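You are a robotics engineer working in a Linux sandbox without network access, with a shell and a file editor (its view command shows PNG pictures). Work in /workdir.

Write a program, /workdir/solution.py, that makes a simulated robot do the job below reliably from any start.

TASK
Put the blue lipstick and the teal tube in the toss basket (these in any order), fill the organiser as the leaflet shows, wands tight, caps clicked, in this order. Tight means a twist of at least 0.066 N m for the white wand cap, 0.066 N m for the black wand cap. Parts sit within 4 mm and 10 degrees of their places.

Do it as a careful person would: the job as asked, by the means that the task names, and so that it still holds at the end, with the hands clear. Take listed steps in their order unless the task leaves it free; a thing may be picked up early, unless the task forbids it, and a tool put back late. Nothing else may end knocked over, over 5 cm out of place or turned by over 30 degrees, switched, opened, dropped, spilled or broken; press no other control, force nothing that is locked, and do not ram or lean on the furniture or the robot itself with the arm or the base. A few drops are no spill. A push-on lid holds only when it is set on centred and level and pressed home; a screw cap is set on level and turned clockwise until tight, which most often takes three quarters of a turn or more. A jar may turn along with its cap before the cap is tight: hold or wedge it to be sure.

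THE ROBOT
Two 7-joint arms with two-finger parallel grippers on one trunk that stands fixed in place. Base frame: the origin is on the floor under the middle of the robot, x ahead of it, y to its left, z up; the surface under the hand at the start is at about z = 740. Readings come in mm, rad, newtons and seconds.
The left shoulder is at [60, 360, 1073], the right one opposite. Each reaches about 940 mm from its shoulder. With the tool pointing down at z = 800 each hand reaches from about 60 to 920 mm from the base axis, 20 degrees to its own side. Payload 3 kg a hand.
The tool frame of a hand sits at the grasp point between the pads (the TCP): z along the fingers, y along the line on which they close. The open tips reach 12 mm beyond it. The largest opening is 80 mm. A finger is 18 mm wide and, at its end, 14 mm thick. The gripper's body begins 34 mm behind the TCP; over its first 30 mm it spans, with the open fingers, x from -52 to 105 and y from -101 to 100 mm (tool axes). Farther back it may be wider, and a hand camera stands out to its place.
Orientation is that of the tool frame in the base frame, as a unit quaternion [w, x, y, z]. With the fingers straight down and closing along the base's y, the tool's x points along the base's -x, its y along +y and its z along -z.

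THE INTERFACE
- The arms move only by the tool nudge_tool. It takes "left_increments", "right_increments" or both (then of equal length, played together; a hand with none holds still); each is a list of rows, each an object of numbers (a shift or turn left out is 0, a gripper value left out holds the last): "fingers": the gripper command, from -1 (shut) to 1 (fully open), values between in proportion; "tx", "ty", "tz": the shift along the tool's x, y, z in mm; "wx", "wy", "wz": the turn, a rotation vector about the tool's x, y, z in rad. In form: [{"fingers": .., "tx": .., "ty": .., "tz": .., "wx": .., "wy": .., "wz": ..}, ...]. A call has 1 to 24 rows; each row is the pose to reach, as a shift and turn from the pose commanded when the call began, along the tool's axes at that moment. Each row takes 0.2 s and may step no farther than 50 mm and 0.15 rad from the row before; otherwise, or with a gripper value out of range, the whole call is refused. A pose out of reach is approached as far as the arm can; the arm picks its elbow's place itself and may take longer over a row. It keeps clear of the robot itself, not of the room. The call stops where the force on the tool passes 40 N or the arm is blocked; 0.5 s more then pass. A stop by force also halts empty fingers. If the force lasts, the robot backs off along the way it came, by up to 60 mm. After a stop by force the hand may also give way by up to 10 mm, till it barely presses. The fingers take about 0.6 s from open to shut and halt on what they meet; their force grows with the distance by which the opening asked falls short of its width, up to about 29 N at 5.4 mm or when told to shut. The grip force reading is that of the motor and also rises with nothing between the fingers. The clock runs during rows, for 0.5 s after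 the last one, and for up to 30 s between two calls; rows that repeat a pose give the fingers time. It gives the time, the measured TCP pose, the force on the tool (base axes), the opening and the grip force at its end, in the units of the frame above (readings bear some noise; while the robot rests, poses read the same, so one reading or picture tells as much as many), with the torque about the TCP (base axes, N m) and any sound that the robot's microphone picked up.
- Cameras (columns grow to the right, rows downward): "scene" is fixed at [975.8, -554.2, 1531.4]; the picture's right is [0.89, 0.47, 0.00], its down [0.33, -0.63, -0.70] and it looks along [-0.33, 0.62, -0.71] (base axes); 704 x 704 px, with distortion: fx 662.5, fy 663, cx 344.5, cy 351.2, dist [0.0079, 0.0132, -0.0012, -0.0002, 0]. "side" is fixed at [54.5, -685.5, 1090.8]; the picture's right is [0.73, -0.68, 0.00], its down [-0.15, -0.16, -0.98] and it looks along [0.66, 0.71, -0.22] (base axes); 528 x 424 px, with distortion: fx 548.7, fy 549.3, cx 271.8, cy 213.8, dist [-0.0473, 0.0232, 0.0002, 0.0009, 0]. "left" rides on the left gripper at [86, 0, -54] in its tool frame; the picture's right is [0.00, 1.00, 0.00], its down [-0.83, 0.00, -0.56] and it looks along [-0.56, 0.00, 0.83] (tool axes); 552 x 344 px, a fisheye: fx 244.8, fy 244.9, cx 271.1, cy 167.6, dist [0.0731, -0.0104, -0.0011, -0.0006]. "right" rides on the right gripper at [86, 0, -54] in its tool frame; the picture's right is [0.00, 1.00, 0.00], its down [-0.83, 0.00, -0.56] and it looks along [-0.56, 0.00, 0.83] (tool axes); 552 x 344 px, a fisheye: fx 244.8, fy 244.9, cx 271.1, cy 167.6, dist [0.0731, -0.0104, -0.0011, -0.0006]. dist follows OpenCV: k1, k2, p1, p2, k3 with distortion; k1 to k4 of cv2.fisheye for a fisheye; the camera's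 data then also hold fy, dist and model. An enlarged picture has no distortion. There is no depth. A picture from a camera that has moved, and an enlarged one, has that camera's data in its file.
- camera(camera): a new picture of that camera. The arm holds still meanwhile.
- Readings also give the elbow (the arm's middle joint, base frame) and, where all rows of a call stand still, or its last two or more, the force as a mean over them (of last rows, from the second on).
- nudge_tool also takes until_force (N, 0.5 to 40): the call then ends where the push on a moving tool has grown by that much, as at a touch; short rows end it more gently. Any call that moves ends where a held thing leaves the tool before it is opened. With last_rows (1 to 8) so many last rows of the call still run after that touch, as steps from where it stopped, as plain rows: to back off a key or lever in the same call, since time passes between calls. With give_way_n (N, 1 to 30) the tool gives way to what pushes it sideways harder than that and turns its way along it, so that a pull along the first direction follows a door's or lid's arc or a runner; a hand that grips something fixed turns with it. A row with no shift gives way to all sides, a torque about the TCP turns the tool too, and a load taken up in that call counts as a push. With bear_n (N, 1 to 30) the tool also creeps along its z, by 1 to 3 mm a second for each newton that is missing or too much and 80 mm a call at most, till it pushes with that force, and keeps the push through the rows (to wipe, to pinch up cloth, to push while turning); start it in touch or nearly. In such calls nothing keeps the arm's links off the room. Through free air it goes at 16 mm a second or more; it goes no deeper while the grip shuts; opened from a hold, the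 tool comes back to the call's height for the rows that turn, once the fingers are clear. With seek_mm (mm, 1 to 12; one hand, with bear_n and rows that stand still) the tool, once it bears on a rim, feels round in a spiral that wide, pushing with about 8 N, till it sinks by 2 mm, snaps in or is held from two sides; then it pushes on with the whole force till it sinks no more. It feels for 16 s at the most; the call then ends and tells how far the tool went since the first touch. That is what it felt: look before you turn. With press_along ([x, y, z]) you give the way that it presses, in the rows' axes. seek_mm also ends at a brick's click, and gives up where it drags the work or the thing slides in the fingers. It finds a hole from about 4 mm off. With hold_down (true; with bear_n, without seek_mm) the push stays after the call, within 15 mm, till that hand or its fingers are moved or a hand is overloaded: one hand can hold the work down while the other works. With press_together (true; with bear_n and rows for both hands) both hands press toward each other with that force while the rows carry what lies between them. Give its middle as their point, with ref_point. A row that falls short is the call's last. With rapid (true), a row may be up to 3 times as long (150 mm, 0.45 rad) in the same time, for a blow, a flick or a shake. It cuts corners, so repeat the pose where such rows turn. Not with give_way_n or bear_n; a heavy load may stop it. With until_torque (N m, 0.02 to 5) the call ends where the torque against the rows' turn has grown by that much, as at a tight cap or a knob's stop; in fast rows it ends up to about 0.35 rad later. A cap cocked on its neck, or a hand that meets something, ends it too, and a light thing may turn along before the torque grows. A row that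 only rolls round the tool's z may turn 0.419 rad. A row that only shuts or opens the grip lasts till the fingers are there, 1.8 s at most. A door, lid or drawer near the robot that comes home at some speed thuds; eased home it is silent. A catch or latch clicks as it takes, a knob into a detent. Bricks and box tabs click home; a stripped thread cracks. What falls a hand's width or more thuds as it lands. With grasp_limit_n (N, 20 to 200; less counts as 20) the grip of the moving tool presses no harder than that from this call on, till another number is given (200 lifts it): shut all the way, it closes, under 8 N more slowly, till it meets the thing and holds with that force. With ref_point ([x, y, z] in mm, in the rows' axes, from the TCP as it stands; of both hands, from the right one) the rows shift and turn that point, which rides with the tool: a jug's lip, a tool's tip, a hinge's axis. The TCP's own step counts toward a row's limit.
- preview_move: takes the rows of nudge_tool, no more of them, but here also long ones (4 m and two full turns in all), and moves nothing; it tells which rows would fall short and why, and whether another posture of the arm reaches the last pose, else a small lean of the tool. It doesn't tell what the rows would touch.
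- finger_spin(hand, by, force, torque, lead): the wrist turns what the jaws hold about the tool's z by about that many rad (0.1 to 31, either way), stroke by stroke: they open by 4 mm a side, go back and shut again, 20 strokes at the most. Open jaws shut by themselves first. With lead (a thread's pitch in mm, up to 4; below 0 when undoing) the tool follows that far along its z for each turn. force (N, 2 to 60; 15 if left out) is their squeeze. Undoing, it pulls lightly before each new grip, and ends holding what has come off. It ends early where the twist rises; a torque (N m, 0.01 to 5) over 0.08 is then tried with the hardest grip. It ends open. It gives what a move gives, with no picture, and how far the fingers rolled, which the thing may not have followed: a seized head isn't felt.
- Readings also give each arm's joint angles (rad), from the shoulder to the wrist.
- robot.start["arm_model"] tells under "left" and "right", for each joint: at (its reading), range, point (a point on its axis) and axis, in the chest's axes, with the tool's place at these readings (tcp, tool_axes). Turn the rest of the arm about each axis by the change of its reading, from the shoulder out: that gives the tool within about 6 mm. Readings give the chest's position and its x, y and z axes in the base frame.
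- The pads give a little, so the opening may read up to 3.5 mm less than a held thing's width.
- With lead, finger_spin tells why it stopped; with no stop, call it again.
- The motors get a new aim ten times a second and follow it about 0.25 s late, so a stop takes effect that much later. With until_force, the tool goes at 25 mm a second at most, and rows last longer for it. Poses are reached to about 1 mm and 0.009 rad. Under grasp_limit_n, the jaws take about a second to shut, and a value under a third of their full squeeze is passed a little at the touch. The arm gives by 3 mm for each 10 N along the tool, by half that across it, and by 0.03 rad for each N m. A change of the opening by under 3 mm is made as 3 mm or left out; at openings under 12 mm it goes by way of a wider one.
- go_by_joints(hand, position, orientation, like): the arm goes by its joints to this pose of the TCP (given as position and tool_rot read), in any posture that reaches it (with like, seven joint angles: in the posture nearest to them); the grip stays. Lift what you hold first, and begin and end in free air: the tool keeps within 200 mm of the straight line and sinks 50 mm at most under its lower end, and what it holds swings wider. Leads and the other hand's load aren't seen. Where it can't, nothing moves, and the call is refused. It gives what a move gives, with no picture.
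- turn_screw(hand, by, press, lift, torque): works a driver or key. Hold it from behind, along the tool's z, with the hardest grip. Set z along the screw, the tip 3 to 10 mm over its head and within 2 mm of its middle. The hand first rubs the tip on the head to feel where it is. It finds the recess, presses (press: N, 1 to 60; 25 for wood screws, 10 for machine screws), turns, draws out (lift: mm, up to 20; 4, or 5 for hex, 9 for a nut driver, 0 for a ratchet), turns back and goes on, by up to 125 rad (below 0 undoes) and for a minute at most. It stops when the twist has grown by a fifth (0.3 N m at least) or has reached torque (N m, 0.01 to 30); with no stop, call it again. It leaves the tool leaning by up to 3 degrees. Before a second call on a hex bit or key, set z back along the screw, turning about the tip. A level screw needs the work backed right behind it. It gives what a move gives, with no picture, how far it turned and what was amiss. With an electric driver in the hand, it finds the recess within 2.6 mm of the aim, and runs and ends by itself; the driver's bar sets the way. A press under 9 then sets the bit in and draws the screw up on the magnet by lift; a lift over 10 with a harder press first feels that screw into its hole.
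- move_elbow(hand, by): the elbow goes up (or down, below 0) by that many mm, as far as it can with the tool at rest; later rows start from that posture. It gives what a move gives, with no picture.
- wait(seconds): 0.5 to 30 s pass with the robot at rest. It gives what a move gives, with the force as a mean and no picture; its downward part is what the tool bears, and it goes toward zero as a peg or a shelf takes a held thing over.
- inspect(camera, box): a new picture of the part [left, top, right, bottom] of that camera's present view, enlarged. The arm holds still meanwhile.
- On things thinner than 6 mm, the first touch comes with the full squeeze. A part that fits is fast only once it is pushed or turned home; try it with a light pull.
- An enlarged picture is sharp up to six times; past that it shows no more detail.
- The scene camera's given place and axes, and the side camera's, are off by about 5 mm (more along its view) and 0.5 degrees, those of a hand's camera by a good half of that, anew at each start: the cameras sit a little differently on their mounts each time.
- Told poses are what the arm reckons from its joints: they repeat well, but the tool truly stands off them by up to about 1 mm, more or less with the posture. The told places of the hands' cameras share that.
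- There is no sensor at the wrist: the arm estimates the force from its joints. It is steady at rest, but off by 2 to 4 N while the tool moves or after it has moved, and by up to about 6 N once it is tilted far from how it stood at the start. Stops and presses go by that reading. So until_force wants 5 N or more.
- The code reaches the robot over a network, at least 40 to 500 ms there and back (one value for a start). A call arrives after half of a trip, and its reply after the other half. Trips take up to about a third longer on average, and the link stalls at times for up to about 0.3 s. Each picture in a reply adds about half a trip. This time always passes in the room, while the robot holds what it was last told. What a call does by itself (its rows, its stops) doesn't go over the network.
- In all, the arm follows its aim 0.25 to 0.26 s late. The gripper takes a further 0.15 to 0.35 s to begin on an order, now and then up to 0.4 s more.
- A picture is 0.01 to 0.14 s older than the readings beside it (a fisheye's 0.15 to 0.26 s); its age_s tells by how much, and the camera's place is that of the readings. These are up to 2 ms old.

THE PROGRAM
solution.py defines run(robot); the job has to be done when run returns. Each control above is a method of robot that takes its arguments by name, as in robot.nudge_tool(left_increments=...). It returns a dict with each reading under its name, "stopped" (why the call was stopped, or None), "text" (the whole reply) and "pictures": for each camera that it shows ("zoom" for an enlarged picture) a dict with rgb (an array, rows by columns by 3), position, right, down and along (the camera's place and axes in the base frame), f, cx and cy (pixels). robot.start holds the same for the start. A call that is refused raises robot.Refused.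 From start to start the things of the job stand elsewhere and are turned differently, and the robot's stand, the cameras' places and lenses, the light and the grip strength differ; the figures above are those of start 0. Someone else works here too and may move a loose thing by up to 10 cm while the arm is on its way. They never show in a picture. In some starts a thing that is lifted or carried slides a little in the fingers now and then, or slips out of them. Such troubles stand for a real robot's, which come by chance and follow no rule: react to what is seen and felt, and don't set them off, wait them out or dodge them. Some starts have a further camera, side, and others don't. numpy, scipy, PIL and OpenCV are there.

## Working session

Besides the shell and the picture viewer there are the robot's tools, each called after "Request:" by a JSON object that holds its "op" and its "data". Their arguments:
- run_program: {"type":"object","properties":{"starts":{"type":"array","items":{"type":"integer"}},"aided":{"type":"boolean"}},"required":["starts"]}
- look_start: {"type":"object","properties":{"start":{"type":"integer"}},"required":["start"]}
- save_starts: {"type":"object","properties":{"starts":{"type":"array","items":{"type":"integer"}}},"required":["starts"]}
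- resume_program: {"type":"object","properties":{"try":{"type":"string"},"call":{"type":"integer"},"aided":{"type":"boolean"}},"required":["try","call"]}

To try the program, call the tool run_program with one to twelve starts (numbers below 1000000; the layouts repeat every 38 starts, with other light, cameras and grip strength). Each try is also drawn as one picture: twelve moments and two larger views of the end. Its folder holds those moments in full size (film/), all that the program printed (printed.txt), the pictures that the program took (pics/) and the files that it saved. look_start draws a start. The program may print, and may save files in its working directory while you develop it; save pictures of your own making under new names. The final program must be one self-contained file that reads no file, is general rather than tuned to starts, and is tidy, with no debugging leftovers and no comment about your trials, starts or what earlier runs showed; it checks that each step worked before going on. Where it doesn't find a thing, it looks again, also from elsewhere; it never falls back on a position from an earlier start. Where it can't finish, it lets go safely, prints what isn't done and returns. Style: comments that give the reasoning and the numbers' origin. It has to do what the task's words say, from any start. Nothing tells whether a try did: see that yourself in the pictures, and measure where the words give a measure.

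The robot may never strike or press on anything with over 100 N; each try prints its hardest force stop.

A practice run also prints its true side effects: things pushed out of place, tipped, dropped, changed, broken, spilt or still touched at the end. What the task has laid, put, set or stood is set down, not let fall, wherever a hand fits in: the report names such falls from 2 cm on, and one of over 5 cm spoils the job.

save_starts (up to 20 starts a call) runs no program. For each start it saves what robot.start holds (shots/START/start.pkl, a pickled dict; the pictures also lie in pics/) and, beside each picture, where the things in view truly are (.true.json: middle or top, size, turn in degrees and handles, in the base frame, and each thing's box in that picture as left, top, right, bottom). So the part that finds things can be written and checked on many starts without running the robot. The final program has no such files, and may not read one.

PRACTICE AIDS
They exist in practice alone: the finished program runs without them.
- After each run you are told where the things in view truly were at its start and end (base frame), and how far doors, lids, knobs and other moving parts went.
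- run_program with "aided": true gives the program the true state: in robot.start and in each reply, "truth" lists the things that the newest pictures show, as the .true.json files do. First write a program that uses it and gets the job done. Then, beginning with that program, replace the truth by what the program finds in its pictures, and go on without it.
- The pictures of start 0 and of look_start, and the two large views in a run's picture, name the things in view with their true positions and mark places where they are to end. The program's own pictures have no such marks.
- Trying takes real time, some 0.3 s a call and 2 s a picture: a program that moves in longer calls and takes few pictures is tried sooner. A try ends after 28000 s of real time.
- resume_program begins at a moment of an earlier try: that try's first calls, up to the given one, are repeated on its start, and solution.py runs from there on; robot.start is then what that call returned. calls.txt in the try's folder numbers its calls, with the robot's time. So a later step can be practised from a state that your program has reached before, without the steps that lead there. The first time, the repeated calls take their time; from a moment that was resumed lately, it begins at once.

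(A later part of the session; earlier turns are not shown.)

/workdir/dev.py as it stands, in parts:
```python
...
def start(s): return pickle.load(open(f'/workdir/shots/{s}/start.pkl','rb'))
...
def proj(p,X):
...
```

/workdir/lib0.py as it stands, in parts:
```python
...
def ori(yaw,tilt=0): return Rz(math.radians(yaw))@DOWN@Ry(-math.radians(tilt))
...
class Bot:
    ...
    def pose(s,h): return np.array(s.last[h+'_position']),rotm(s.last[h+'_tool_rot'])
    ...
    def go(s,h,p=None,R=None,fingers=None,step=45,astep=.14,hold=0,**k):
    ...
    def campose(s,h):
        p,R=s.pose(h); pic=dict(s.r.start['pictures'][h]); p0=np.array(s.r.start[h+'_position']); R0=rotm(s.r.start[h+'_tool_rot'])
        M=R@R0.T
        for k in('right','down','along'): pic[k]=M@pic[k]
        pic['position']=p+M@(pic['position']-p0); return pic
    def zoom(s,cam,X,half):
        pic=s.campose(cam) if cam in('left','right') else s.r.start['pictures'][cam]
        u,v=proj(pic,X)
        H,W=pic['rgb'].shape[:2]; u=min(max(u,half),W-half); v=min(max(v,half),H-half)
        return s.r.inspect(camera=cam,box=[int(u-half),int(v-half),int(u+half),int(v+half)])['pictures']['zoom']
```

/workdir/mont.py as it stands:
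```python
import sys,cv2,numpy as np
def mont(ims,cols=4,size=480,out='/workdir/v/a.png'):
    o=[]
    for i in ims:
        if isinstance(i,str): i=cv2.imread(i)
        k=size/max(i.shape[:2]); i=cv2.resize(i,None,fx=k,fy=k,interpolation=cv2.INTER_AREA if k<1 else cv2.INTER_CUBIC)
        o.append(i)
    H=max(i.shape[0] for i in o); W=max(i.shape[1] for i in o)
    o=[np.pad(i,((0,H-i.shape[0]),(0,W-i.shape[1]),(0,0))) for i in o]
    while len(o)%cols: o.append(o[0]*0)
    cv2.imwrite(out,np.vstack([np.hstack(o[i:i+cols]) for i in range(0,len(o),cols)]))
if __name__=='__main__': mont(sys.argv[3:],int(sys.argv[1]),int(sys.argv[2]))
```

Request:
{"op": "resume_program", "data": {"try": "runs/009_start4", "call": 31, "aided": true}}

```text
start 4: the program ran to its end; ended at 120 s after 27 calls; force stops 0; side effects: kept pink/cap is still touched; picture: runs/010_start4/film.png
truly, at the start (base frame, mm): blue lipstick middle [430.0, 259.0, 770.0], turned 55.0 degrees; toss basket top [549.0, -241.0, 742.0], turned -140.0 degrees; teal tube middle [696.0, 194.0, 781.0], turned -67.0 degrees; marble organiser middle [668.0, 19.0, 755.0], turned -94.0 degrees; gold satin lipstick middle [606.0, 394.0, 774.0], turned 158.0 degrees; black satin lipstick middle [528.0, 71.0, 774.0], turned -22.0 degrees; red satin lipstick middle [736.0, -141.0, 774.0], turned -75.0 degrees; green satin lipstick middle [690.0, 298.0, 778.0], turned -96.0 degrees; pink lip cream middle [560.0, -80.0, 773.0], turned -161.0 degrees; orange lip cream middle [691.0, -148.0, 789.0], turned -123.0 degrees; purple lip cream middle [786.0, -212.0, 773.0], turned 89.0 degrees; brown lip cream middle [715.0, -198.0, 789.0], turned -96.0 degrees; gold lipstick cap middle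 [808.0, 393.0, 762.0], turned -176.0 degrees; black lipstick cap middle [804.0, 7.0, 762.0], turned 45.0 degrees; red lipstick cap middle [775.0, 295.0, 762.0], turned -77.0 degrees; white wand cap middle [791.0, -87.0, 795.0], turned -82.0 degrees
truly, at the end (base frame, mm): blue lipstick middle [430.0, 259.0, 770.0], turned 55.0 degrees; toss basket top [549.0, -241.0, 742.0], turned -140.0 degrees; teal tube middle [696.0, 194.0, 781.0], turned -67.0 degrees; marble organiser middle [637.0, 46.0, 755.0], turned -133.0 degrees; gold satin lipstick middle [606.0, 394.0, 774.0], turned 158.0 degrees; black satin lipstick middle [528.0, 71.0, 774.0], turned -22.0 degrees; red satin lipstick middle [736.0, -141.0, 774.0], turned -75.0 degrees; green satin lipstick middle [690.0, 298.0, 778.0], turned -96.0 degrees; pink lip cream middle [697.0, 73.0, 783.0], turned 117.0 degrees; orange lip cream middle [691.0, -148.0, 789.0], turned -123.0 degrees; purple lip cream middle [786.0, -212.0, 773.0], turned 89.0 degrees; brown lip cream middle [715.0, -198.0, 789.0], turned -96.0 degrees; gold lipstick cap middle [808.0, 393.0, 762.0], turned -176.0 degrees; black lipstick cap middle [804.0, 7.0, 762.0], turned 45.0 degrees; red lipstick cap middle [775.0, 295.0, 762.0], turned -77.0 degrees; white wand cap middle [697.0, 73.0, 805.0], turned 27.0 degrees
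```

```bash
cd /workdir; tail -3 runs/009_start4/calls.txt; cat $(ls -d runs/* | tail -1)/log.txt | sed 's/right -> \[[^]]*\] err//' | paste - - | cut -c1-300
```

```text
29 42.6 s inspect
30 69.6 s finger_spin
31 69.8 s inspect
 [-0.8  0.   0.2] [ 0.  -0.   1.8] F [-0.9, 1.4, 0.0] [-0.23, -0.03, 0.04] gap 29.7 0.0 t 70.7 []	 [-1.2 -0.2  0.3] [-4.6 -4.3  2.7] F [-0.3, 0.2, 1.2] [-0.16, 0.11, -0.11] gap 29.7 0.1 t 76.0 []
 [-1.   0.1  0.1] [-4.6 -4.3 -0. ] F [-0.9, 0.7, 1.0] [-0.11, 0.0, 0.08] gap 29.7 0.0 t 77.0 []	 [-0.9  0.   0.3] [-4.6 -4.3 -0. ] F [-0.7, 1.1, 1.9] [-0.14, -0.01, 0.06] gap 18.6 39.8 t 78.8 []
     [([668.0, 19.0, 755.0], -94.0, 0), ([698.0, 77.0, 783.0], 162.0, 1), ([698.0, 76.0, 806.0], -146.0, 1)] -1.391	 [-0.8  0.3  0.3] [-4.1 -7.   1.1] F [0.6, 1.2, 1.5] [-0.08, -0.01, -0.08] gap 18.6 40.3 t 80.7 []
     [([668.0, 19.0, 755.0], -94.0, 0), ([698.0, 77.0, 783.0], 160.0, 1), ([698.0, 77.0, 806.0], -155.0, 1)] -1.253	 [-0.6  0.2  0.2] [-3.3 -5.4  2.9] F [-1.6, 1.7, 0.2] [-0.2, -0.2, -0.16] gap 18.6 40.1 t 82.4 []
     [([668.0, 19.0, 755.0], -94.0, 0), ([698.0, 77.0, 783.0], 160.0, 1), ([698.0, 76.0, 806.0], -163.0, 1)] -1.115	 [-0.5  0.2  0.2] [ 0.7 -3.7  6.4] F [-0.7, 1.3, 1.1] [-0.14, -0.1, -0.13] gap 18.6 39.9 t 84.2 []
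     [([668.0, 19.0, 755.0], -94.0, 0), ([698.0, 77.0, 783.0], 160.0, 1), ([698.0, 76.0, 806.0], -172.0, 1)] -0.977	 [-0.3  0.4  0.2] [-0.8 -2.6 -0.7] F [0.6, 1.2, 0.7] [-0.18, 0.1, -0.14] gap 18.6 40.0 t 86.1 []
     [([668.0, 19.0, 755.0], -94.0, 0), ([698.0, 77.0, 783.0], 160.0, 1), ([698.0, 77.0, 806.0], 179.0, 1)] -0.831	 [-0.2  0.6  0.2] [-0.8 -2.8  4.9] F [0.6, 0.1, 0.6] [0.09, 0.03, -0.08] gap 18.6 40.4 t 88.0 []
     [([668.0, 19.0, 755.0], -94.0, 0), ([698.0, 77.0, 783.0], 160.0, 1), ([698.0, 77.0, 806.0], 171.0, 1)] -0.696	 [-0.3  0.5  0.2] [-0.9 -3.   5.3] F [0.7, 1.3, 1.1] [-0.22, 0.01, -0.07] gap 18.6 40.5 t 89.8 []
     [([668.0, 19.0, 755.0], -94.0, 0), ([698.0, 77.0, 783.0], 160.0, 1), ([698.0, 77.0, 806.0], 163.0, 1)] -0.557	 [-0.1  0.5  0.1] [ 0.8 -2.2  3.9] F [0.1, 1.1, 1.2] [0.0, 0.05, 0.01] gap 18.6 39.3 t 91.7 []
     [([668.0, 19.0, 755.0], -94.0, 0), ([698.0, 77.0, 783.0], 160.0, 1), ([698.0, 77.0, 806.0], 154.0, 1)] -0.415	 [-0.2  0.7  0.1] [-0.  -5.2  8.7] F [0.4, 0.8, 0.4] [-0.13, -0.04, -0.14] gap 18.6 40.2 t 93.4 []
     [([668.0, 19.0, 755.0], -94.0, 0), ([698.0, 77.0, 783.0], 160.0, 1), ([698.0, 77.0, 806.0], 145.0, 1)] -0.278	 [-0.3  0.7  0. ] [-0.3 -5.5  2.1] F [1.8, 2.6, 1.7] [0.13, -0.11, -0.13] gap 18.6 39.9 t 95.2 []
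     [([668.0, 19.0, 755.0], -94.0, 0), ([698.0, 77.0, 783.0], 160.0, 1), ([698.0, 77.0, 806.0], 137.0, 1)] -0.133	 [0.2 0.7 0. ] [-1.1 -3.8  1.9] F [1.8, 3.6, 1.0] [-0.1, 0.02, 0.01] gap 18.6 40.0 t 97.1 []
     [([668.0, 19.0, 755.0], -94.0, 0), ([698.0, 77.0, 783.0], 160.0, 1), ([698.0, 77.0, 806.0], 128.0, 1)] 0.007	 [-0.1  0.8 -0.1] [-2.7 -6.5  7.7] F [1.1, 3.0, 1.1] [0.0, -0.28, -0.07] gap 18.4 39.4 t 99.0 []
     [([668.0, 19.0, 755.0], -94.0, 0), ([698.0, 77.0, 783.0], 160.0, 1), ([698.0, 77.0, 806.0], 120.0, 1)] 0.143	 [ 0.2  0.6 -0.1] [-1.3 -4.2  4.3] F [2.0, 3.3, -1.3] [0.02, -0.05, -0.02] gap 18.4 39.9 t 100.9 []
     [([668.0, 19.0, 755.0], -94.0, 0), ([698.0, 77.0, 783.0], 160.0, 1), ([698.0, 77.0, 806.0], 111.0, 1)] 0.284	 [ 0.   0.5 -0.2] [ 0.7 -6.2  2.6] F [0.8, 1.7, 0.5] [0.21, -0.27, -0.04] gap 18.4 39.7 t 102.7 []
     [([668.0, 19.0, 755.0], -94.0, 0), ([698.0, 77.0, 783.0], 160.0, 1), ([698.0, 77.0, 806.0], 102.0, 1)] 0.426	 [ 0.1  0.6 -0.1] [-1.6 -6.5  4.3] F [1.8, 2.2, 0.4] [0.1, -0.08, -0.15] gap 18.4 39.9 t 104.6 []
     [([668.0, 19.0, 755.0], -94.0, 0), ([698.0, 77.0, 783.0], 159.0, 1), ([698.0, 77.0, 806.0], 93.0, 1)] 0.565	 [ 0.1  0.5 -0.1] [ 0.1 -6.8  4.3] F [3.7, 1.4, 1.7] [0.16, -0.01, -0.11] gap 18.4 39.8 t 106.4 []
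     [([668.0, 19.0, 755.0], -94.0, 0), ([698.0, 77.0, 783.0], 159.0, 1), ([698.0, 77.0, 806.0], 85.0, 1)] 0.705	 [-0.1  0.4 -0.2] [ 1.6 -9.3  7.8] F [1.7, 2.3, 0.5] [-0.13, -0.11, 0.0] gap 18.4 40.3 t 108.3 []
     [([668.0, 19.0, 755.0], -94.0, 0), ([698.0, 77.0, 783.0], 158.0, 1), ([698.0, 77.0, 806.0], 76.0, 1)] 0.843	 [ 0.2  0.2 -0.2] [ 1.8 -5.7  7.8] F [2.9, 2.2, 1.0] [-0.04, -0.08, 0.07] gap 18.4 40.4 t 110.2 []
     [([668.0, 19.0, 755.0], -94.0, 0), ([698.0, 77.0, 783.0], 158.0, 1), ([698.0, 77.0, 806.0], 68.0, 1)] 0.979	 [ 0.2 -1.2 -0.3] [-6.1 -4.  20. ] F [0.1, -2.2, 0.8] [-0.07, 0.13, 0.52] gap 18.6 39.8 t 112.0 []
     [([663.0, 20.0, 755.0], -99.0, 0), ([698.0, 75.0, 783.0], 151.0, 1), ([698.0, 75.0, 805.0], 60.0, 1)] 1.112	 [ 0.3 -2.2 -0.2] [-9.3 -0.6 21.3] F [0.8, -3.9, 1.2] [-0.3, -0.07, 0.42] gap 18.6 40.2 t 113.9 []
     [([656.0, 24.0, 755.0], -107.0, 0), ([698.0, 74.0, 783.0], 143.0, 1), ([698.0, 74.0, 805.0], 52.0, 1)] 1.25	 [ 0.1 -3.1 -0.3] [-10.9   0.7  16.8] F [1.4, -6.0, 2.4] [-0.19, 0.14, 0.47] gap 18.6 39.8 t 115.8 []
     [([648.0, 30.0, 755.0], -116.0, 0), ([698.0, 73.0, 783.0], 134.0, 1), ([698.0, 73.0, 805.0], 44.0, 1)] 1.393	 [-0.8 -3.2 -0.2] [-8.1 -2.4 20.1] F [-0.2, -5.7, 1.4] [-0.25, 0.19, 0.63] gap 18.6 39.8 t 117.6 []
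     [([642.0, 37.0, 755.0], -124.0, 0), ([697.0, 73.0, 783.0], 126.0, 1), ([697.0, 73.0, 805.0], 35.0, 1)] 1.529	 [-0.7 -3.  -0.2] [-10.4   1.7  15. ] F [-0.2, -4.7, 0.3] [-0.14, 0.17, 0.58] gap 18.6 40.7 t 119.5 []
     [([637.0, 46.0, 755.0], -133.0, 0), ([697.0, 73.0, 783.0], 117.0, 1), ([697.0, 73.0, 805.0], 27.0, 1)] 1.674	
```

```bash
cd /workdir; cat > solution.py <<'E'
import sys; sys.path.insert(0,'/workdir')
from lib0 import *
import pickle
SH={'left':np.array([60,360.]),'right':np.array([60,-360.])}
def run(robot):
    b=Bot(robot); rec=[]; T={t['name']:t for t in robot.start['truth']}
    def keep(kind,h,pic,**k):
        rec.append(dict(kind=kind,hand=h,pic=pic,pose=b.pose(h),truth=b.last.get('truth'),**k))
    for (x,yl,yr) in ((400,450,-50),(650,450,-50),(650,200,-300),(400,200,-300)):
        order=('left','right') if yl==450 else ('right','left')
        for h in order: b.go(h,[x,yl if h=='left' else yr,1000],ori(0))
        for h in order:
            r=robot.camera(camera=h); keep('survey',h,r['pictures'][h]); T.update({t['name']:t for t in r['truth']})
    rng=np.random.default_rng(int(T['teal tube']['centre'][0]))
    O=np.array(T['marble organiser']['centre'])+[0,0,15]
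    for h,sg in(('right',-1),('left',1)):
        b.go('left' if h=='right' else 'right',[380,-sg*450,1000],ori(0))
        d=O[:2]-SH[h]; D=np.linalg.norm(d); az=math.degrees(math.atan2(d[1],d[0]))
        back=max(0,D-730); P=O[:2]-d/D*back
        spread=80 if back<40 else 55 if back<120 else 42
        for y,z in ((-spread,930),(0,980),(spread,930)):
            b.go(h,[*P,z],ori(az+y))
            pic=b.campose(h); c=proj(pic,O+np.array([[i,j,0] for i in(-75,75) for j in(-75,75)]))
            keep('calib',h,b.zoom(h,O,min(170,np.ptp(c,axis=0).max()/2)))
        names=[n for n,t in T.items() if 'centre' in t and 'organiser' not in n]
        names=[n for n in names if (np.linalg.norm(T[n]['centre'][:2]-SH[h])<np.linalg.norm(T[n]['centre'][:2]-SH['left' if h=='right' else 'right']))]
        for n in names:
            if rng.random()<.35 and 'wand' not in n: continue
            X=np.array(T[n]['centre']); d=X[:2]-SH[h]; D=np.linalg.norm(d); az=math.degrees(math.atan2(d[1],d[0]))
            back=max(0,D-770); P=X[:2]-d/D*back
            b.go(h,[*P,885],ori(az+rng.uniform(-1,1)*(70 if back==0 else 20)))
            keep('close',h,b.zoom(h,X+[0,0,8],70),name=n)
        b.go(h,b.cmd[h][0]+[0,0,100])
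    for r in rec: r['pic']['rgb']=cv2.imencode('.png',r['pic']['rgb'])[1]
    pickle.dump(dict(rec=rec,T=T),open('data.pkl','wb'))
E
```

```text
(no output)
```

Request:
{"op": "run_program", "data": {"starts": [40,43,45,46,54,60,62,66,67,71,72,74], "aided": true}}

```text
start 40: the program ran to its end; ended at 61 s after 50 calls; force stops 0; side effects: none; picture: runs/011_start40/film.png
truly, at the start (base frame, mm): blue lipstick middle [800.0, 269.0, 770.0], turned -20.0 degrees; toss basket top [708.0, -265.0, 742.0], turned -90.0 degrees; teal tube middle [680.0, 390.0, 781.0], turned -63.0 degrees; marble organiser middle [571.0, 50.0, 755.0], turned 146.0 degrees; gold satin lipstick middle [603.0, 271.0, 774.0], turned -137.0 degrees; black satin lipstick middle [739.0, 245.0, 774.0], turned 166.0 degrees; red satin lipstick middle [629.0, 363.0, 774.0], turned 152.0 degrees; green satin lipstick middle [949.0, 309.0, 778.0], turned -176.0 degrees; pink lip cream middle [766.0, 193.0, 773.0], turned -151.0 degrees; orange lip cream middle [822.0, -84.0, 789.0], turned -64.0 degrees; purple lip cream middle [728.0, 295.0, 773.0], turned 144.0 degrees; brown lip cream middle [816.0, -148.0, 789.0], turned -49.0 degrees; gold lipstick cap middle [858.0, 212.0, 762.0], turned -53.0 degrees; black lipstick cap middle [708.0, -76.0, 762.0], turned 54.0 degrees; red lipstick cap middle [816.0, 341.0, 762.0], turned -33.0 degrees; white wand cap middle [766.0, 16.0, 795.0], turned -82.0 degrees
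truly, at the end (base frame, mm): blue lipstick middle [800.0, 269.0, 770.0], turned -20.0 degrees; toss basket top [708.0, -265.0, 742.0], turned -90.0 degrees; teal tube middle [680.0, 390.0, 781.0], turned -63.0 degrees; marble organiser middle [571.0, 50.0, 755.0], turned 146.0 degrees; gold satin lipstick middle [603.0, 271.0, 774.0], turned -137.0 degrees; black satin lipstick middle [739.0, 245.0, 774.0], turned 166.0 degrees; red satin lipstick middle [629.0, 363.0, 774.0], turned 152.0 degrees; green satin lipstick middle [949.0, 309.0, 778.0], turned -176.0 degrees; pink lip cream middle [766.0, 193.0, 773.0], turned -151.0 degrees; orange lip cream middle [822.0, -84.0, 789.0], turned -64.0 degrees; purple lip cream middle [728.0, 295.0, 773.0], turned 144.0 degrees; brown lip cream middle [816.0, -148.0, 789.0], turned -49.0 degrees; gold lipstick cap middle [858.0, 212.0, 762.0], turned -53.0 degrees; black lipstick cap middle [708.0, -76.0, 762.0], turned 54.0 degrees; red lipstick cap middle [816.0, 341.0, 762.0], turned -33.0 degrees; white wand cap middle [766.0, 16.0, 795.0], turned -82.0 degrees

start 43: the program ran to its end; ended at 79 s after 52 calls; force stops 0; side effects: none; picture: runs/011_start43/film.png
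truly, at the start (base frame, mm): blue lipstick middle [558.0, -87.0, 770.0], turned 155.0 degrees; toss basket top [658.0, -365.0, 742.0], turned -90.0 degrees; teal tube middle [799.0, 251.0, 781.0], turned -59.0 degrees; marble organiser middle [763.0, 53.0, 755.0], turned -176.0 degrees; gold satin lipstick middle [600.0, 63.0, 774.0], turned -150.0 degrees; black satin lipstick middle [705.0, 171.0, 774.0], turned 167.0 degrees; red satin lipstick middle [624.0, -57.0, 774.0], turned -137.0 degrees; green satin lipstick middle [800.0, 169.0, 778.0], turned -118.0 degrees; pink lip cream middle [791.0, -252.0, 773.0], turned -119.0 degrees; orange lip cream middle [731.0, -110.0, 789.0], turned -113.0 degrees; purple lip cream middle [822.0, -73.0, 773.0], turned -3.0 degrees; brown lip cream middle [666.0, -204.0, 789.0], turned -58.0 degrees; gold lipstick cap middle [780.0, -108.0, 762.0], turned 85.0 degrees; black lipstick cap middle [646.0, 218.0, 762.0], turned 41.0 degrees; red lipstick cap middle [664.0, 305.0, 762.0], turned 177.0 degrees; white wand cap middle [755.0, -159.0, 795.0], turned -100.0 degrees
truly, at the end (base frame, mm): blue lipstick middle [558.0, -87.0, 770.0], turned 155.0 degrees; toss basket top [658.0, -365.0, 742.0], turned -90.0 degrees; teal tube middle [799.0, 251.0, 781.0], turned -59.0 degrees; marble organiser middle [763.0, 53.0, 755.0], turned -176.0 degrees; gold satin lipstick middle [600.0, 63.0, 774.0], turned -150.0 degrees; black satin lipstick middle [705.0, 171.0, 774.0], turned 167.0 degrees; red satin lipstick middle [624.0, -57.0, 774.0], turned -137.0 degrees; green satin lipstick middle [800.0, 169.0, 778.0], turned -118.0 degrees; pink lip cream middle [791.0, -252.0, 773.0], turned -119.0 degrees; orange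 lip cream middle [731.0, -110.0, 789.0], turned -113.0 degrees; purple lip cream middle [822.0, -73.0, 773.0], turned -3.0 degrees; brown lip cream middle [666.0, -204.0, 789.0], turned -58.0 degrees; gold lipstick cap middle [780.0, -108.0, 762.0], turned 85.0 degrees; black lipstick cap middle [646.0, 218.0, 762.0], turned 41.0 degrees; red lipstick cap middle [664.0, 305.0, 762.0], turned 177.0 degrees; white wand cap middle [755.0, -159.0, 795.0], turned -100.0 degrees

start 45: the program ran to its end; ended at 65 s after 52 calls; force stops 0; side effects: none; picture: runs/011_start45/film.png
truly, at the start (base frame, mm): blue lipstick middle [635.0, 145.0, 770.0], turned -84.0 degrees; toss basket top [708.0, -165.0, 742.0], turned -90.0 degrees; teal tube middle [691.0, 415.0, 781.0], turned -97.0 degrees; marble organiser middle [803.0, 186.0, 755.0], turned 4.0 degrees; gold satin lipstick middle [590.0, 137.0, 774.0], turned 96.0 degrees; black satin lipstick middle [744.0, 363.0, 774.0], turned 58.0 degrees; red satin lipstick middle [662.0, 44.0, 774.0], turned -70.0 degrees; green satin lipstick middle [758.0, 88.0, 778.0], turned -170.0 degrees; pink lip cream middle [604.0, -138.0, 773.0], turned -125.0 degrees; orange lip cream middle [761.0, 19.0, 789.0], turned -94.0 degrees; purple lip cream middle [866.0, -24.0, 773.0], turned 1.0 degrees; brown lip cream middle [645.0, -21.0, 789.0], turned -95.0 degrees; gold lipstick cap middle [708.0, 470.0, 762.0], turned 172.0 degrees; black lipstick cap middle [880.0, 518.0, 762.0], turned -93.0 degrees; red lipstick cap middle [618.0, 564.0, 762.0], turned 114.0 degrees; white wand cap middle [816.0, -19.0, 795.0], turned -89.0 degrees
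truly, at the end (base frame, mm): blue lipstick middle [635.0, 145.0, 770.0], turned -84.0 degrees; toss basket top [708.0, -165.0, 742.0], turned -90.0 degrees; teal tube middle [691.0, 415.0, 781.0], turned -97.0 degrees; marble organiser middle [803.0, 186.0, 755.0], turned 4.0 degrees; gold satin lipstick middle [590.0, 137.0, 774.0], turned 96.0 degrees; black satin lipstick middle [744.0, 363.0, 774.0], turned 58.0 degrees; red satin lipstick middle [662.0, 44.0, 774.0], turned -70.0 degrees; green satin lipstick middle [758.0, 88.0, 778.0], turned -170.0 degrees; pink lip cream middle [604.0, -138.0, 773.0], turned -125.0 degrees; orange lip cream middle [761.0, 19.0, 789.0], turned -94.0 degrees; purple lip cream middle [866.0, -24.0, 773.0], turned 1.0 degrees; brown lip cream middle [645.0, -21.0, 789.0], turned -95.0 degrees; gold lipstick cap middle [708.0, 470.0, 762.0], turned 172.0 degrees; black lipstick cap middle [880.0, 518.0, 762.0], turned -93.0 degrees; red lipstick cap middle [618.0, 564.0, 762.0], turned 114.0 degrees; white wand cap middle [816.0, -19.0, 795.0], turned -89.0 degrees

start 46: the program ran to its end; ended at 74 s after 56 calls; force stops 0; side effects: none; picture: runs/011_start46/film.png
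truly, at the start (base frame, mm): blue lipstick middle [861.0, 425.0, 770.0], turned 113.0 degrees; toss basket top [760.0, -189.0, 742.0], turned 23.0 degrees; teal tube middle [686.0, 422.0, 781.0], turned -80.0 degrees; marble organiser middle [702.0, 231.0, 755.0], turned -145.0 degrees; gold satin lipstick middle [515.0, 338.0, 774.0], turned -107.0 degrees; black satin lipstick middle [567.0, 91.0, 774.0], turned 157.0 degrees; red satin lipstick middle [779.0, 101.0, 774.0], turned 58.0 degrees; green satin lipstick middle [755.0, 399.0, 778.0], turned -157.0 degrees; pink lip cream middle [568.0, 177.0, 773.0], turned -110.0 degrees; orange lip cream middle [752.0, -8.0, 789.0], turned -97.0 degrees; purple lip cream middle [838.0, 218.0, 773.0], turned 45.0 degrees; brown lip cream middle [735.0, 28.0, 789.0], turned -88.0 degrees; gold lipstick cap middle [859.0, 355.0, 762.0], turned -19.0 degrees; black lipstick cap middle [879.0, -42.0, 762.0], turned -73.0 degrees; red lipstick cap middle [664.0, 353.0, 762.0], turned 76.0 degrees; white wand cap middle [818.0, -43.0, 795.0], turned -90.0 degrees
truly, at the end (base frame, mm): blue lipstick middle [861.0, 425.0, 770.0], turned 113.0 degrees; toss basket top [760.0, -189.0, 742.0], turned 23.0 degrees; teal tube middle [686.0, 422.0, 781.0], turned -80.0 degrees; marble organiser middle [702.0, 231.0, 755.0], turned -145.0 degrees; gold satin lipstick middle [515.0, 338.0, 774.0], turned -107.0 degrees; black satin lipstick middle [567.0, 91.0, 774.0], turned 157.0 degrees; red satin lipstick middle [779.0, 101.0, 774.0], turned 58.0 degrees; green satin lipstick middle [755.0, 399.0, 778.0], turned -157.0 degrees; pink lip cream middle [568.0, 177.0, 773.0], turned -110.0 degrees; orange lip cream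 middle [752.0, -8.0, 789.0], turned -97.0 degrees; purple lip cream middle [838.0, 218.0, 773.0], turned 45.0 degrees; brown lip cream middle [735.0, 28.0, 789.0], turned -88.0 degrees; gold lipstick cap middle [859.0, 355.0, 762.0], turned -19.0 degrees; black lipstick cap middle [879.0, -42.0, 762.0], turned -73.0 degrees; red lipstick cap middle [664.0, 353.0, 762.0], turned 76.0 degrees; white wand cap middle [818.0, -43.0, 795.0], turned -90.0 degrees

start 54: the program ran to its end; ended at 67 s after 48 calls; force stops 0; side effects: none; picture: runs/011_start54/film.png
truly, at the start (base frame, mm): blue lipstick middle [627.0, 224.0, 770.0], turned 137.0 degrees; toss basket top [688.0, -185.0, 742.0], turned 176.0 degrees; teal tube middle [731.0, 429.0, 781.0], turned -42.0 degrees; marble organiser middle [806.0, 154.0, 755.0], turned 180.0 degrees; gold satin lipstick middle [653.0, 297.0, 774.0], turned 80.0 degrees; black satin lipstick middle [780.0, 244.0, 774.0], turned 94.0 degrees; red satin lipstick middle [647.0, 125.0, 774.0], turned -29.0 degrees; green satin lipstick middle [836.0, 310.0, 778.0], turned 0.0 degrees; pink lip cream middle [892.0, 67.0, 773.0], turned 169.0 degrees; orange lip cream middle [619.0, -22.0, 789.0], turned -87.0 degrees; purple lip cream middle [591.0, 105.0, 773.0], turned -40.0 degrees; brown lip cream middle [792.0, 33.0, 789.0], turned -94.0 degrees; gold lipstick cap middle [839.0, 357.0, 762.0], turned 33.0 degrees; black lipstick cap middle [681.0, 225.0, 762.0], turned 81.0 degrees; red lipstick cap middle [821.0, 438.0, 762.0], turned -100.0 degrees; white wand cap middle [850.0, -52.0, 795.0], turned -85.0 degrees
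truly, at the end (base frame, mm): blue lipstick middle [627.0, 224.0, 770.0], turned 137.0 degrees; toss basket top [688.0, -185.0, 742.0], turned 176.0 degrees; teal tube middle [731.0, 429.0, 781.0], turned -42.0 degrees; marble organiser middle [806.0, 154.0, 755.0], turned 180.0 degrees; gold satin lipstick middle [653.0, 297.0, 774.0], turned 80.0 degrees; black satin lipstick middle [780.0, 244.0, 774.0], turned 94.0 degrees; red satin lipstick middle [647.0, 125.0, 774.0], turned -29.0 degrees; green satin lipstick middle [836.0, 310.0, 778.0], turned 0.0 degrees; pink lip cream middle [892.0, 67.0, 773.0], turned 169.0 degrees; orange lip cream middle [619.0, -22.0, 789.0], turned -87.0 degrees; purple lip cream middle [591.0, 105.0, 773.0], turned -40.0 degrees; brown lip cream middle [792.0, 33.0, 789.0], turned -94.0 degrees; gold lipstick cap middle [839.0, 357.0, 762.0], turned 33.0 degrees; black lipstick cap middle [681.0, 225.0, 762.0], turned 81.0 degrees; red lipstick cap middle [821.0, 438.0, 762.0], turned -100.0 degrees; white wand cap middle [850.0, -52.0, 795.0], turned -85.0 degrees

start 60: the program ran to its end; ended at 68 s after 46 calls; force stops 0; side effects: none; picture: runs/011_start60/film.png
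truly, at the start (base frame, mm): blue lipstick middle [728.0, 338.0, 770.0], turned 125.0 degrees; toss basket top [694.0, -283.0, 742.0], turned 26.0 degrees; teal tube middle [674.0, 251.0, 781.0], turned -101.0 degrees; marble organiser middle [622.0, 6.0, 755.0], turned -40.0 degrees; gold satin lipstick middle [726.0, 173.0, 774.0], turned 122.0 degrees; black satin lipstick middle [554.0, 161.0, 774.0], turned -87.0 degrees; red satin lipstick middle [874.0, 117.0, 774.0], turned 58.0 degrees; green satin lipstick middle [832.0, 172.0, 778.0], turned -88.0 degrees; pink lip cream middle [658.0, -177.0, 773.0], turned 32.0 degrees; orange lip cream middle [694.0, -132.0, 789.0], turned -83.0 degrees; purple lip cream middle [837.0, 49.0, 773.0], turned 98.0 degrees; brown lip cream middle [766.0, -108.0, 789.0], turned -114.0 degrees; gold lipstick cap middle [886.0, -15.0, 762.0], turned 164.0 degrees; black lipstick cap middle [764.0, 84.0, 762.0], turned 160.0 degrees; red lipstick cap middle [547.0, 216.0, 762.0], turned 25.0 degrees; white wand cap middle [812.0, -164.0, 795.0], turned -90.0 degrees
truly, at the end (base frame, mm): blue lipstick middle [728.0, 338.0, 770.0], turned 125.0 degrees; toss basket top [694.0, -283.0, 742.0], turned 26.0 degrees; teal tube middle [674.0, 251.0, 781.0], turned -101.0 degrees; marble organiser middle [622.0, 6.0, 755.0], turned -40.0 degrees; gold satin lipstick middle [726.0, 173.0, 774.0], turned 122.0 degrees; black satin lipstick middle [554.0, 161.0, 774.0], turned -87.0 degrees; red satin lipstick middle [874.0, 117.0, 774.0], turned 58.0 degrees; green satin lipstick middle [832.0, 172.0, 778.0], turned -88.0 degrees; pink lip cream middle [658.0, -177.0, 773.0], turned 32.0 degrees; orange lip cream middle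 [694.0, -132.0, 789.0], turned -83.0 degrees; purple lip cream middle [837.0, 49.0, 773.0], turned 98.0 degrees; brown lip cream middle [766.0, -108.0, 789.0], turned -114.0 degrees; gold lipstick cap middle [886.0, -15.0, 762.0], turned 164.0 degrees; black lipstick cap middle [764.0, 84.0, 762.0], turned 160.0 degrees; red lipstick cap middle [547.0, 216.0, 762.0], turned 25.0 degrees; white wand cap middle [812.0, -164.0, 795.0], turned -90.0 degrees

start 62: the program ran to its end; ended at 58 s after 48 calls; force stops 0; side effects: none; picture: runs/011_start62/film.png
truly, at the start (base frame, mm): blue lipstick middle [694.0, 103.0, 770.0], turned -2.0 degrees; toss basket top [659.0, -176.0, 742.0], turned 98.0 degrees; teal tube middle [809.0, 239.0, 781.0], turned -61.0 degrees; marble organiser middle [662.0, -30.0, 755.0], turned -174.0 degrees; gold satin lipstick middle [563.0, 255.0, 774.0], turned 164.0 degrees; black satin lipstick middle [843.0, -40.0, 774.0], turned -172.0 degrees; red satin lipstick middle [815.0, 85.0, 774.0], turned 128.0 degrees; green satin lipstick middle [866.0, 111.0, 778.0], turned 42.0 degrees; pink lip cream middle [560.0, -163.0, 773.0], turned -154.0 degrees; orange lip cream middle [737.0, -126.0, 789.0], turned -72.0 degrees; purple lip cream middle [665.0, 149.0, 773.0], turned -151.0 degrees; brown lip cream middle [835.0, -87.0, 789.0], turned -88.0 degrees; gold lipstick cap middle [563.0, 141.0, 762.0], turned 122.0 degrees; black lipstick cap middle [639.0, 376.0, 762.0], turned -29.0 degrees; red lipstick cap middle [694.0, 255.0, 762.0], turned 84.0 degrees; white wand cap middle [813.0, -179.0, 795.0], turned -95.0 degrees
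truly, at the end (base frame, mm): blue lipstick middle [694.0, 103.0, 770.0], turned -2.0 degrees; toss basket top [659.0, -176.0, 742.0], turned 98.0 degrees; teal tube middle [809.0, 239.0, 781.0], turned -61.0 degrees; marble organiser middle [662.0, -30.0, 755.0], turned -174.0 degrees; gold satin lipstick middle [563.0, 255.0, 774.0], turned 164.0 degrees; black satin lipstick middle [843.0, -40.0, 774.0], turned -172.0 degrees; red satin lipstick middle [815.0, 85.0, 774.0], turned 128.0 degrees; green satin lipstick middle [866.0, 111.0, 778.0], turned 42.0 degrees; pink lip cream middle [560.0, -163.0, 773.0], turned -154.0 degrees; orange lip cream middle [737.0, -126.0, 789.0], turned -72.0 degrees; purple lip cream middle [665.0, 149.0, 773.0], turned -151.0 degrees; brown lip cream middle [835.0, -87.0, 789.0], turned -88.0 degrees; gold lipstick cap middle [563.0, 141.0, 762.0], turned 122.0 degrees; black lipstick cap middle [639.0, 376.0, 762.0], turned -29.0 degrees; red lipstick cap middle [694.0, 255.0, 762.0], turned 84.0 degrees; white wand cap middle [813.0, -179.0, 795.0], turned -95.0 degrees

start 66: the program ran to its end; ended at 57 s after 46 calls; force stops 0; side effects: none; picture: runs/011_start66/film.png
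truly, at the start (base frame, mm): blue lipstick middle [745.0, 273.0, 770.0], turned -52.0 degrees; toss basket top [574.0, -202.0, 742.0], turned -103.0 degrees; teal tube middle [802.0, 196.0, 781.0], turned -66.0 degrees; marble organiser middle [823.0, 10.0, 755.0], turned 87.0 degrees; gold satin lipstick middle [726.0, 215.0, 774.0], turned 159.0 degrees; black satin lipstick middle [707.0, 337.0, 774.0], turned 116.0 degrees; red satin lipstick middle [612.0, 102.0, 774.0], turned -57.0 degrees; green satin lipstick middle [647.0, 197.0, 778.0], turned 109.0 degrees; pink lip cream middle [693.0, 55.0, 773.0], turned -40.0 degrees; orange lip cream middle [620.0, -35.0, 789.0], turned -100.0 degrees; purple lip cream middle [676.0, -161.0, 773.0], turned 136.0 degrees; brown lip cream middle [727.0, -86.0, 789.0], turned -57.0 degrees; gold lipstick cap middle [662.0, 4.0, 762.0], turned 46.0 degrees; black lipstick cap middle [832.0, 245.0, 762.0], turned 31.0 degrees; red lipstick cap middle [593.0, 283.0, 762.0], turned -121.0 degrees; white wand cap middle [792.0, -180.0, 795.0], turned -90.0 degrees
truly, at the end (base frame, mm): blue lipstick middle [745.0, 273.0, 770.0], turned -52.0 degrees; toss basket top [574.0, -202.0, 742.0], turned -103.0 degrees; teal tube middle [802.0, 196.0, 781.0], turned -66.0 degrees; marble organiser middle [823.0, 10.0, 755.0], turned 87.0 degrees; gold satin lipstick middle [726.0, 215.0, 774.0], turned 159.0 degrees; black satin lipstick middle [707.0, 337.0, 774.0], turned 116.0 degrees; red satin lipstick middle [612.0, 102.0, 774.0], turned -57.0 degrees; green satin lipstick middle [647.0, 197.0, 778.0], turned 109.0 degrees; pink lip cream middle [693.0, 55.0, 773.0], turned -40.0 degrees; orange lip cream middle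 [620.0, -35.0, 789.0], turned -100.0 degrees; purple lip cream middle [676.0, -161.0, 773.0], turned 136.0 degrees; brown lip cream middle [727.0, -86.0, 789.0], turned -57.0 degrees; gold lipstick cap middle [662.0, 4.0, 762.0], turned 46.0 degrees; black lipstick cap middle [832.0, 245.0, 762.0], turned 31.0 degrees; red lipstick cap middle [593.0, 283.0, 762.0], turned -121.0 degrees; white wand cap middle [792.0, -180.0, 795.0], turned -90.0 degrees

start 67: the program ran to its end; ended at 81 s after 56 calls; force stops 0; side effects: none; picture: runs/011_start67/film.png
truly, at the start (base frame, mm): blue lipstick middle [602.0, 249.0, 770.0], turned 56.0 degrees; toss basket top [708.0, -265.0, 742.0], turned -90.0 degrees; teal tube middle [846.0, 294.0, 781.0], turned -70.0 degrees; marble organiser middle [764.0, 108.0, 755.0], turned -92.0 degrees; gold satin lipstick middle [854.0, 59.0, 774.0], turned 117.0 degrees; black satin lipstick middle [609.0, 113.0, 774.0], turned 40.0 degrees; red satin lipstick middle [594.0, 34.0, 774.0], turned 129.0 degrees; green satin lipstick middle [774.0, -23.0, 778.0], turned -139.0 degrees; pink lip cream middle [603.0, -150.0, 773.0], turned -136.0 degrees; orange lip cream middle [667.0, -50.0, 789.0], turned -115.0 degrees; purple lip cream middle [651.0, 58.0, 773.0], turned -99.0 degrees; brown lip cream middle [719.0, -112.0, 789.0], turned -95.0 degrees; gold lipstick cap middle [773.0, 275.0, 762.0], turned -167.0 degrees; black lipstick cap middle [671.0, 300.0, 762.0], turned -9.0 degrees; red lipstick cap middle [658.0, 242.0, 762.0], turned 82.0 degrees; white wand cap middle [819.0, -105.0, 795.0], turned -94.0 degrees
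truly, at the end (base frame, mm): blue lipstick middle [602.0, 249.0, 770.0], turned 56.0 degrees; toss basket top [708.0, -265.0, 742.0], turned -90.0 degrees; teal tube middle [846.0, 294.0, 781.0], turned -70.0 degrees; marble organiser middle [764.0, 108.0, 755.0], turned -92.0 degrees; gold satin lipstick middle [854.0, 59.0, 774.0], turned 117.0 degrees; black satin lipstick middle [609.0, 113.0, 774.0], turned 40.0 degrees; red satin lipstick middle [594.0, 34.0, 774.0], turned 129.0 degrees; green satin lipstick middle [774.0, -23.0, 778.0], turned -139.0 degrees; pink lip cream middle [603.0, -150.0, 773.0], turned -136.0 degrees; orange lip cream middle [667.0, -50.0, 789.0], turned -115.0 degrees; purple lip cream middle [651.0, 58.0, 773.0], turned -99.0 degrees; brown lip cream middle [719.0, -112.0, 789.0], turned -95.0 degrees; gold lipstick cap middle [773.0, 275.0, 762.0], turned -167.0 degrees; black lipstick cap middle [671.0, 300.0, 762.0], turned -9.0 degrees; red lipstick cap middle [658.0, 242.0, 762.0], turned 82.0 degrees; white wand cap middle [819.0, -105.0, 795.0], turned -94.0 degrees

start 71: the program ran to its end; ended at 71 s after 52 calls; force stops 0; side effects: none; picture: runs/011_start71/film.png
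truly, at the start (base frame, mm): blue lipstick middle [499.0, 222.0, 770.0], turned -10.0 degrees; toss basket top [621.0, -239.0, 742.0], turned -54.0 degrees; teal tube middle [738.0, 195.0, 781.0], turned -78.0 degrees; marble organiser middle [709.0, 64.0, 755.0], turned -34.0 degrees; gold satin lipstick middle [676.0, 210.0, 774.0], turned 11.0 degrees; black satin lipstick middle [759.0, 327.0, 774.0], turned -11.0 degrees; red satin lipstick middle [628.0, -59.0, 774.0], turned 62.0 degrees; green satin lipstick middle [854.0, 170.0, 778.0], turned -101.0 degrees; pink lip cream middle [623.0, -117.0, 773.0], turned -37.0 degrees; orange lip cream middle [735.0, -78.0, 789.0], turned -128.0 degrees; purple lip cream middle [875.0, -262.0, 773.0], turned 120.0 degrees; brown lip cream middle [787.0, -214.0, 789.0], turned -83.0 degrees; gold lipstick cap middle [801.0, -93.0, 762.0], turned 68.0 degrees; black lipstick cap middle [755.0, 271.0, 762.0], turned 45.0 degrees; red lipstick cap middle [517.0, 123.0, 762.0], turned -16.0 degrees; white wand cap middle [848.0, -150.0, 795.0], turned -85.0 degrees
truly, at the end (base frame, mm): blue lipstick middle [499.0, 222.0, 770.0], turned -10.0 degrees; toss basket top [621.0, -239.0, 742.0], turned -54.0 degrees; teal tube middle [738.0, 195.0, 781.0], turned -78.0 degrees; marble organiser middle [709.0, 64.0, 755.0], turned -34.0 degrees; gold satin lipstick middle [676.0, 210.0, 774.0], turned 11.0 degrees; black satin lipstick middle [759.0, 327.0, 774.0], turned -11.0 degrees; red satin lipstick middle [628.0, -59.0, 774.0], turned 62.0 degrees; green satin lipstick middle [854.0, 170.0, 778.0], turned -101.0 degrees; pink lip cream middle [623.0, -117.0, 773.0], turned -37.0 degrees; orange lip cream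 middle [735.0, -78.0, 789.0], turned -128.0 degrees; purple lip cream middle [875.0, -262.0, 773.0], turned 120.0 degrees; brown lip cream middle [787.0, -214.0, 789.0], turned -83.0 degrees; gold lipstick cap middle [801.0, -93.0, 762.0], turned 68.0 degrees; black lipstick cap middle [755.0, 271.0, 762.0], turned 45.0 degrees; red lipstick cap middle [517.0, 123.0, 762.0], turned -16.0 degrees; white wand cap middle [848.0, -150.0, 795.0], turned -85.0 degrees

start 72: the program ran to its end; ended at 81 s after 48 calls; force stops 0; side effects: none; picture: runs/011_start72/film.png
truly, at the start (base frame, mm): blue lipstick middle [679.0, 251.0, 770.0], turned 64.0 degrees; toss basket top [708.0, -315.0, 742.0], turned -90.0 degrees; teal tube middle [743.0, 198.0, 781.0], turned -63.0 degrees; marble organiser middle [707.0, 10.0, 755.0], turned -27.0 degrees; gold satin lipstick middle [460.0, 257.0, 774.0], turned -51.0 degrees; black satin lipstick middle [895.0, 299.0, 774.0], turned 0.0 degrees; red satin lipstick middle [485.0, 59.0, 774.0], turned 14.0 degrees; green satin lipstick middle [681.0, 300.0, 778.0], turned 84.0 degrees; pink lip cream middle [611.0, -167.0, 773.0], turned 153.0 degrees; orange lip cream middle [693.0, -169.0, 789.0], turned -94.0 degrees; purple lip cream middle [879.0, -87.0, 773.0], turned 56.0 degrees; brown lip cream middle [715.0, -113.0, 789.0], turned -73.0 degrees; gold lipstick cap middle [530.0, 264.0, 762.0], turned 16.0 degrees; black lipstick cap middle [800.0, 317.0, 762.0], turned -9.0 degrees; red lipstick cap middle [530.0, 189.0, 762.0], turned 81.0 degrees; white wand cap middle [812.0, -123.0, 795.0], turned -95.0 degrees
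truly, at the end (base frame, mm): blue lipstick middle [679.0, 251.0, 770.0], turned 64.0 degrees; toss basket top [708.0, -315.0, 742.0], turned -90.0 degrees; teal tube middle [743.0, 198.0, 781.0], turned -63.0 degrees; marble organiser middle [707.0, 10.0, 755.0], turned -27.0 degrees; gold satin lipstick middle [460.0, 257.0, 774.0], turned -51.0 degrees; black satin lipstick middle [895.0, 299.0, 774.0], turned 0.0 degrees; red satin lipstick middle [485.0, 59.0, 774.0], turned 14.0 degrees; green satin lipstick middle [681.0, 300.0, 778.0], turned 84.0 degrees; pink lip cream middle [611.0, -167.0, 773.0], turned 153.0 degrees; orange lip cream middle [693.0, -169.0, 789.0], turned -94.0 degrees; purple lip cream middle [879.0, -87.0, 773.0], turned 56.0 degrees; brown lip cream middle [715.0, -113.0, 789.0], turned -73.0 degrees; gold lipstick cap middle [530.0, 264.0, 762.0], turned 16.0 degrees; black lipstick cap middle [800.0, 317.0, 762.0], turned -9.0 degrees; red lipstick cap middle [530.0, 189.0, 762.0], turned 81.0 degrees; white wand cap middle [812.0, -123.0, 795.0], turned -95.0 degrees

start 74: the program ran to its end; ended at 82 s after 56 calls; force stops 0; side effects: none; picture: runs/011_start74/film.png
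truly, at the start (base frame, mm): blue lipstick middle [553.0, 101.0, 770.0], turned -96.0 degrees; toss basket top [654.0, -323.0, 742.0], turned 170.0 degrees; teal tube middle [719.0, 159.0, 781.0], turned -95.0 degrees; marble organiser middle [694.0, -27.0, 755.0], turned -91.0 degrees; gold satin lipstick middle [651.0, 98.0, 774.0], turned -85.0 degrees; black satin lipstick middle [645.0, 254.0, 774.0], turned 87.0 degrees; red satin lipstick middle [628.0, -160.0, 774.0], turned 171.0 degrees; green satin lipstick middle [773.0, -148.0, 778.0], turned -156.0 degrees; pink lip cream middle [531.0, -112.0, 773.0], turned 16.0 degrees; orange lip cream middle [602.0, -209.0, 789.0], turned -60.0 degrees; purple lip cream middle [779.0, -109.0, 773.0], turned -76.0 degrees; brown lip cream middle [702.0, -163.0, 789.0], turned -82.0 degrees; gold lipstick cap middle [729.0, 249.0, 762.0], turned 122.0 degrees; black lipstick cap middle [580.0, 1.0, 762.0], turned 115.0 degrees; red lipstick cap middle [781.0, 46.0, 762.0], turned -77.0 degrees; white wand cap middle [768.0, -193.0, 795.0], turned -90.0 degrees
truly, at the end (base frame, mm): blue lipstick middle [553.0, 101.0, 770.0], turned -96.0 degrees; toss basket top [654.0, -323.0, 742.0], turned 170.0 degrees; teal tube middle [719.0, 159.0, 781.0], turned -95.0 degrees; marble organiser middle [694.0, -27.0, 755.0], turned -91.0 degrees; gold satin lipstick middle [651.0, 98.0, 774.0], turned -85.0 degrees; black satin lipstick middle [645.0, 254.0, 774.0], turned 87.0 degrees; red satin lipstick middle [628.0, -160.0, 774.0], turned 171.0 degrees; green satin lipstick middle [773.0, -148.0, 778.0], turned -156.0 degrees; pink lip cream middle [531.0, -112.0, 773.0], turned 16.0 degrees; orange lip cream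 middle [602.0, -209.0, 789.0], turned -60.0 degrees; purple lip cream middle [779.0, -109.0, 773.0], turned -76.0 degrees; brown lip cream middle [702.0, -163.0, 789.0], turned -82.0 degrees; gold lipstick cap middle [729.0, 249.0, 762.0], turned 122.0 degrees; black lipstick cap middle [580.0, 1.0, 762.0], turned 115.0 degrees; red lipstick cap middle [781.0, 46.0, 762.0], turned -77.0 degrees; white wand cap middle [768.0, -193.0, 795.0], turned -90.0 degrees
```

```bash
cd /workdir; ls runs; du -sh runs; df -h . | tail -1
```

```text
003_start6
004_start0
005_start0
006_start0
007_start0
008_start4
009_start4
010_start4
011_start40
011_start43
011_start45
011_start46
011_start54
011_start60
011_start62
011_start66
011_start67
011_start71
011_start72
011_start74
283M	runs
/dev/vda        252G  1.9G   80G   3% /
```

```bash
cd /workdir; cat >> dev.py <<'E'
def data(path):
    d=pickle.load(open(path+'/data.pkl','rb'))
    for r in d['rec']: r['pic']['rgb']=cv2.imdecode(r['pic']['rgb'],1)
    return d
E
python3 -c "
from dev import *
from mont import *
ims=[]
for s,ks in ((45,(0,2,3,4)),(54,(2,3,4,5)),(71,(1,2,4,5))):
    d=data(f'runs/011_start{s}')
    ims+=[d['rec'][k]['pic']['rgb'][::-1,::-1,::-1].copy() for k in ks]
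mont(ims,4,490)"
```

```text
(no output)
```

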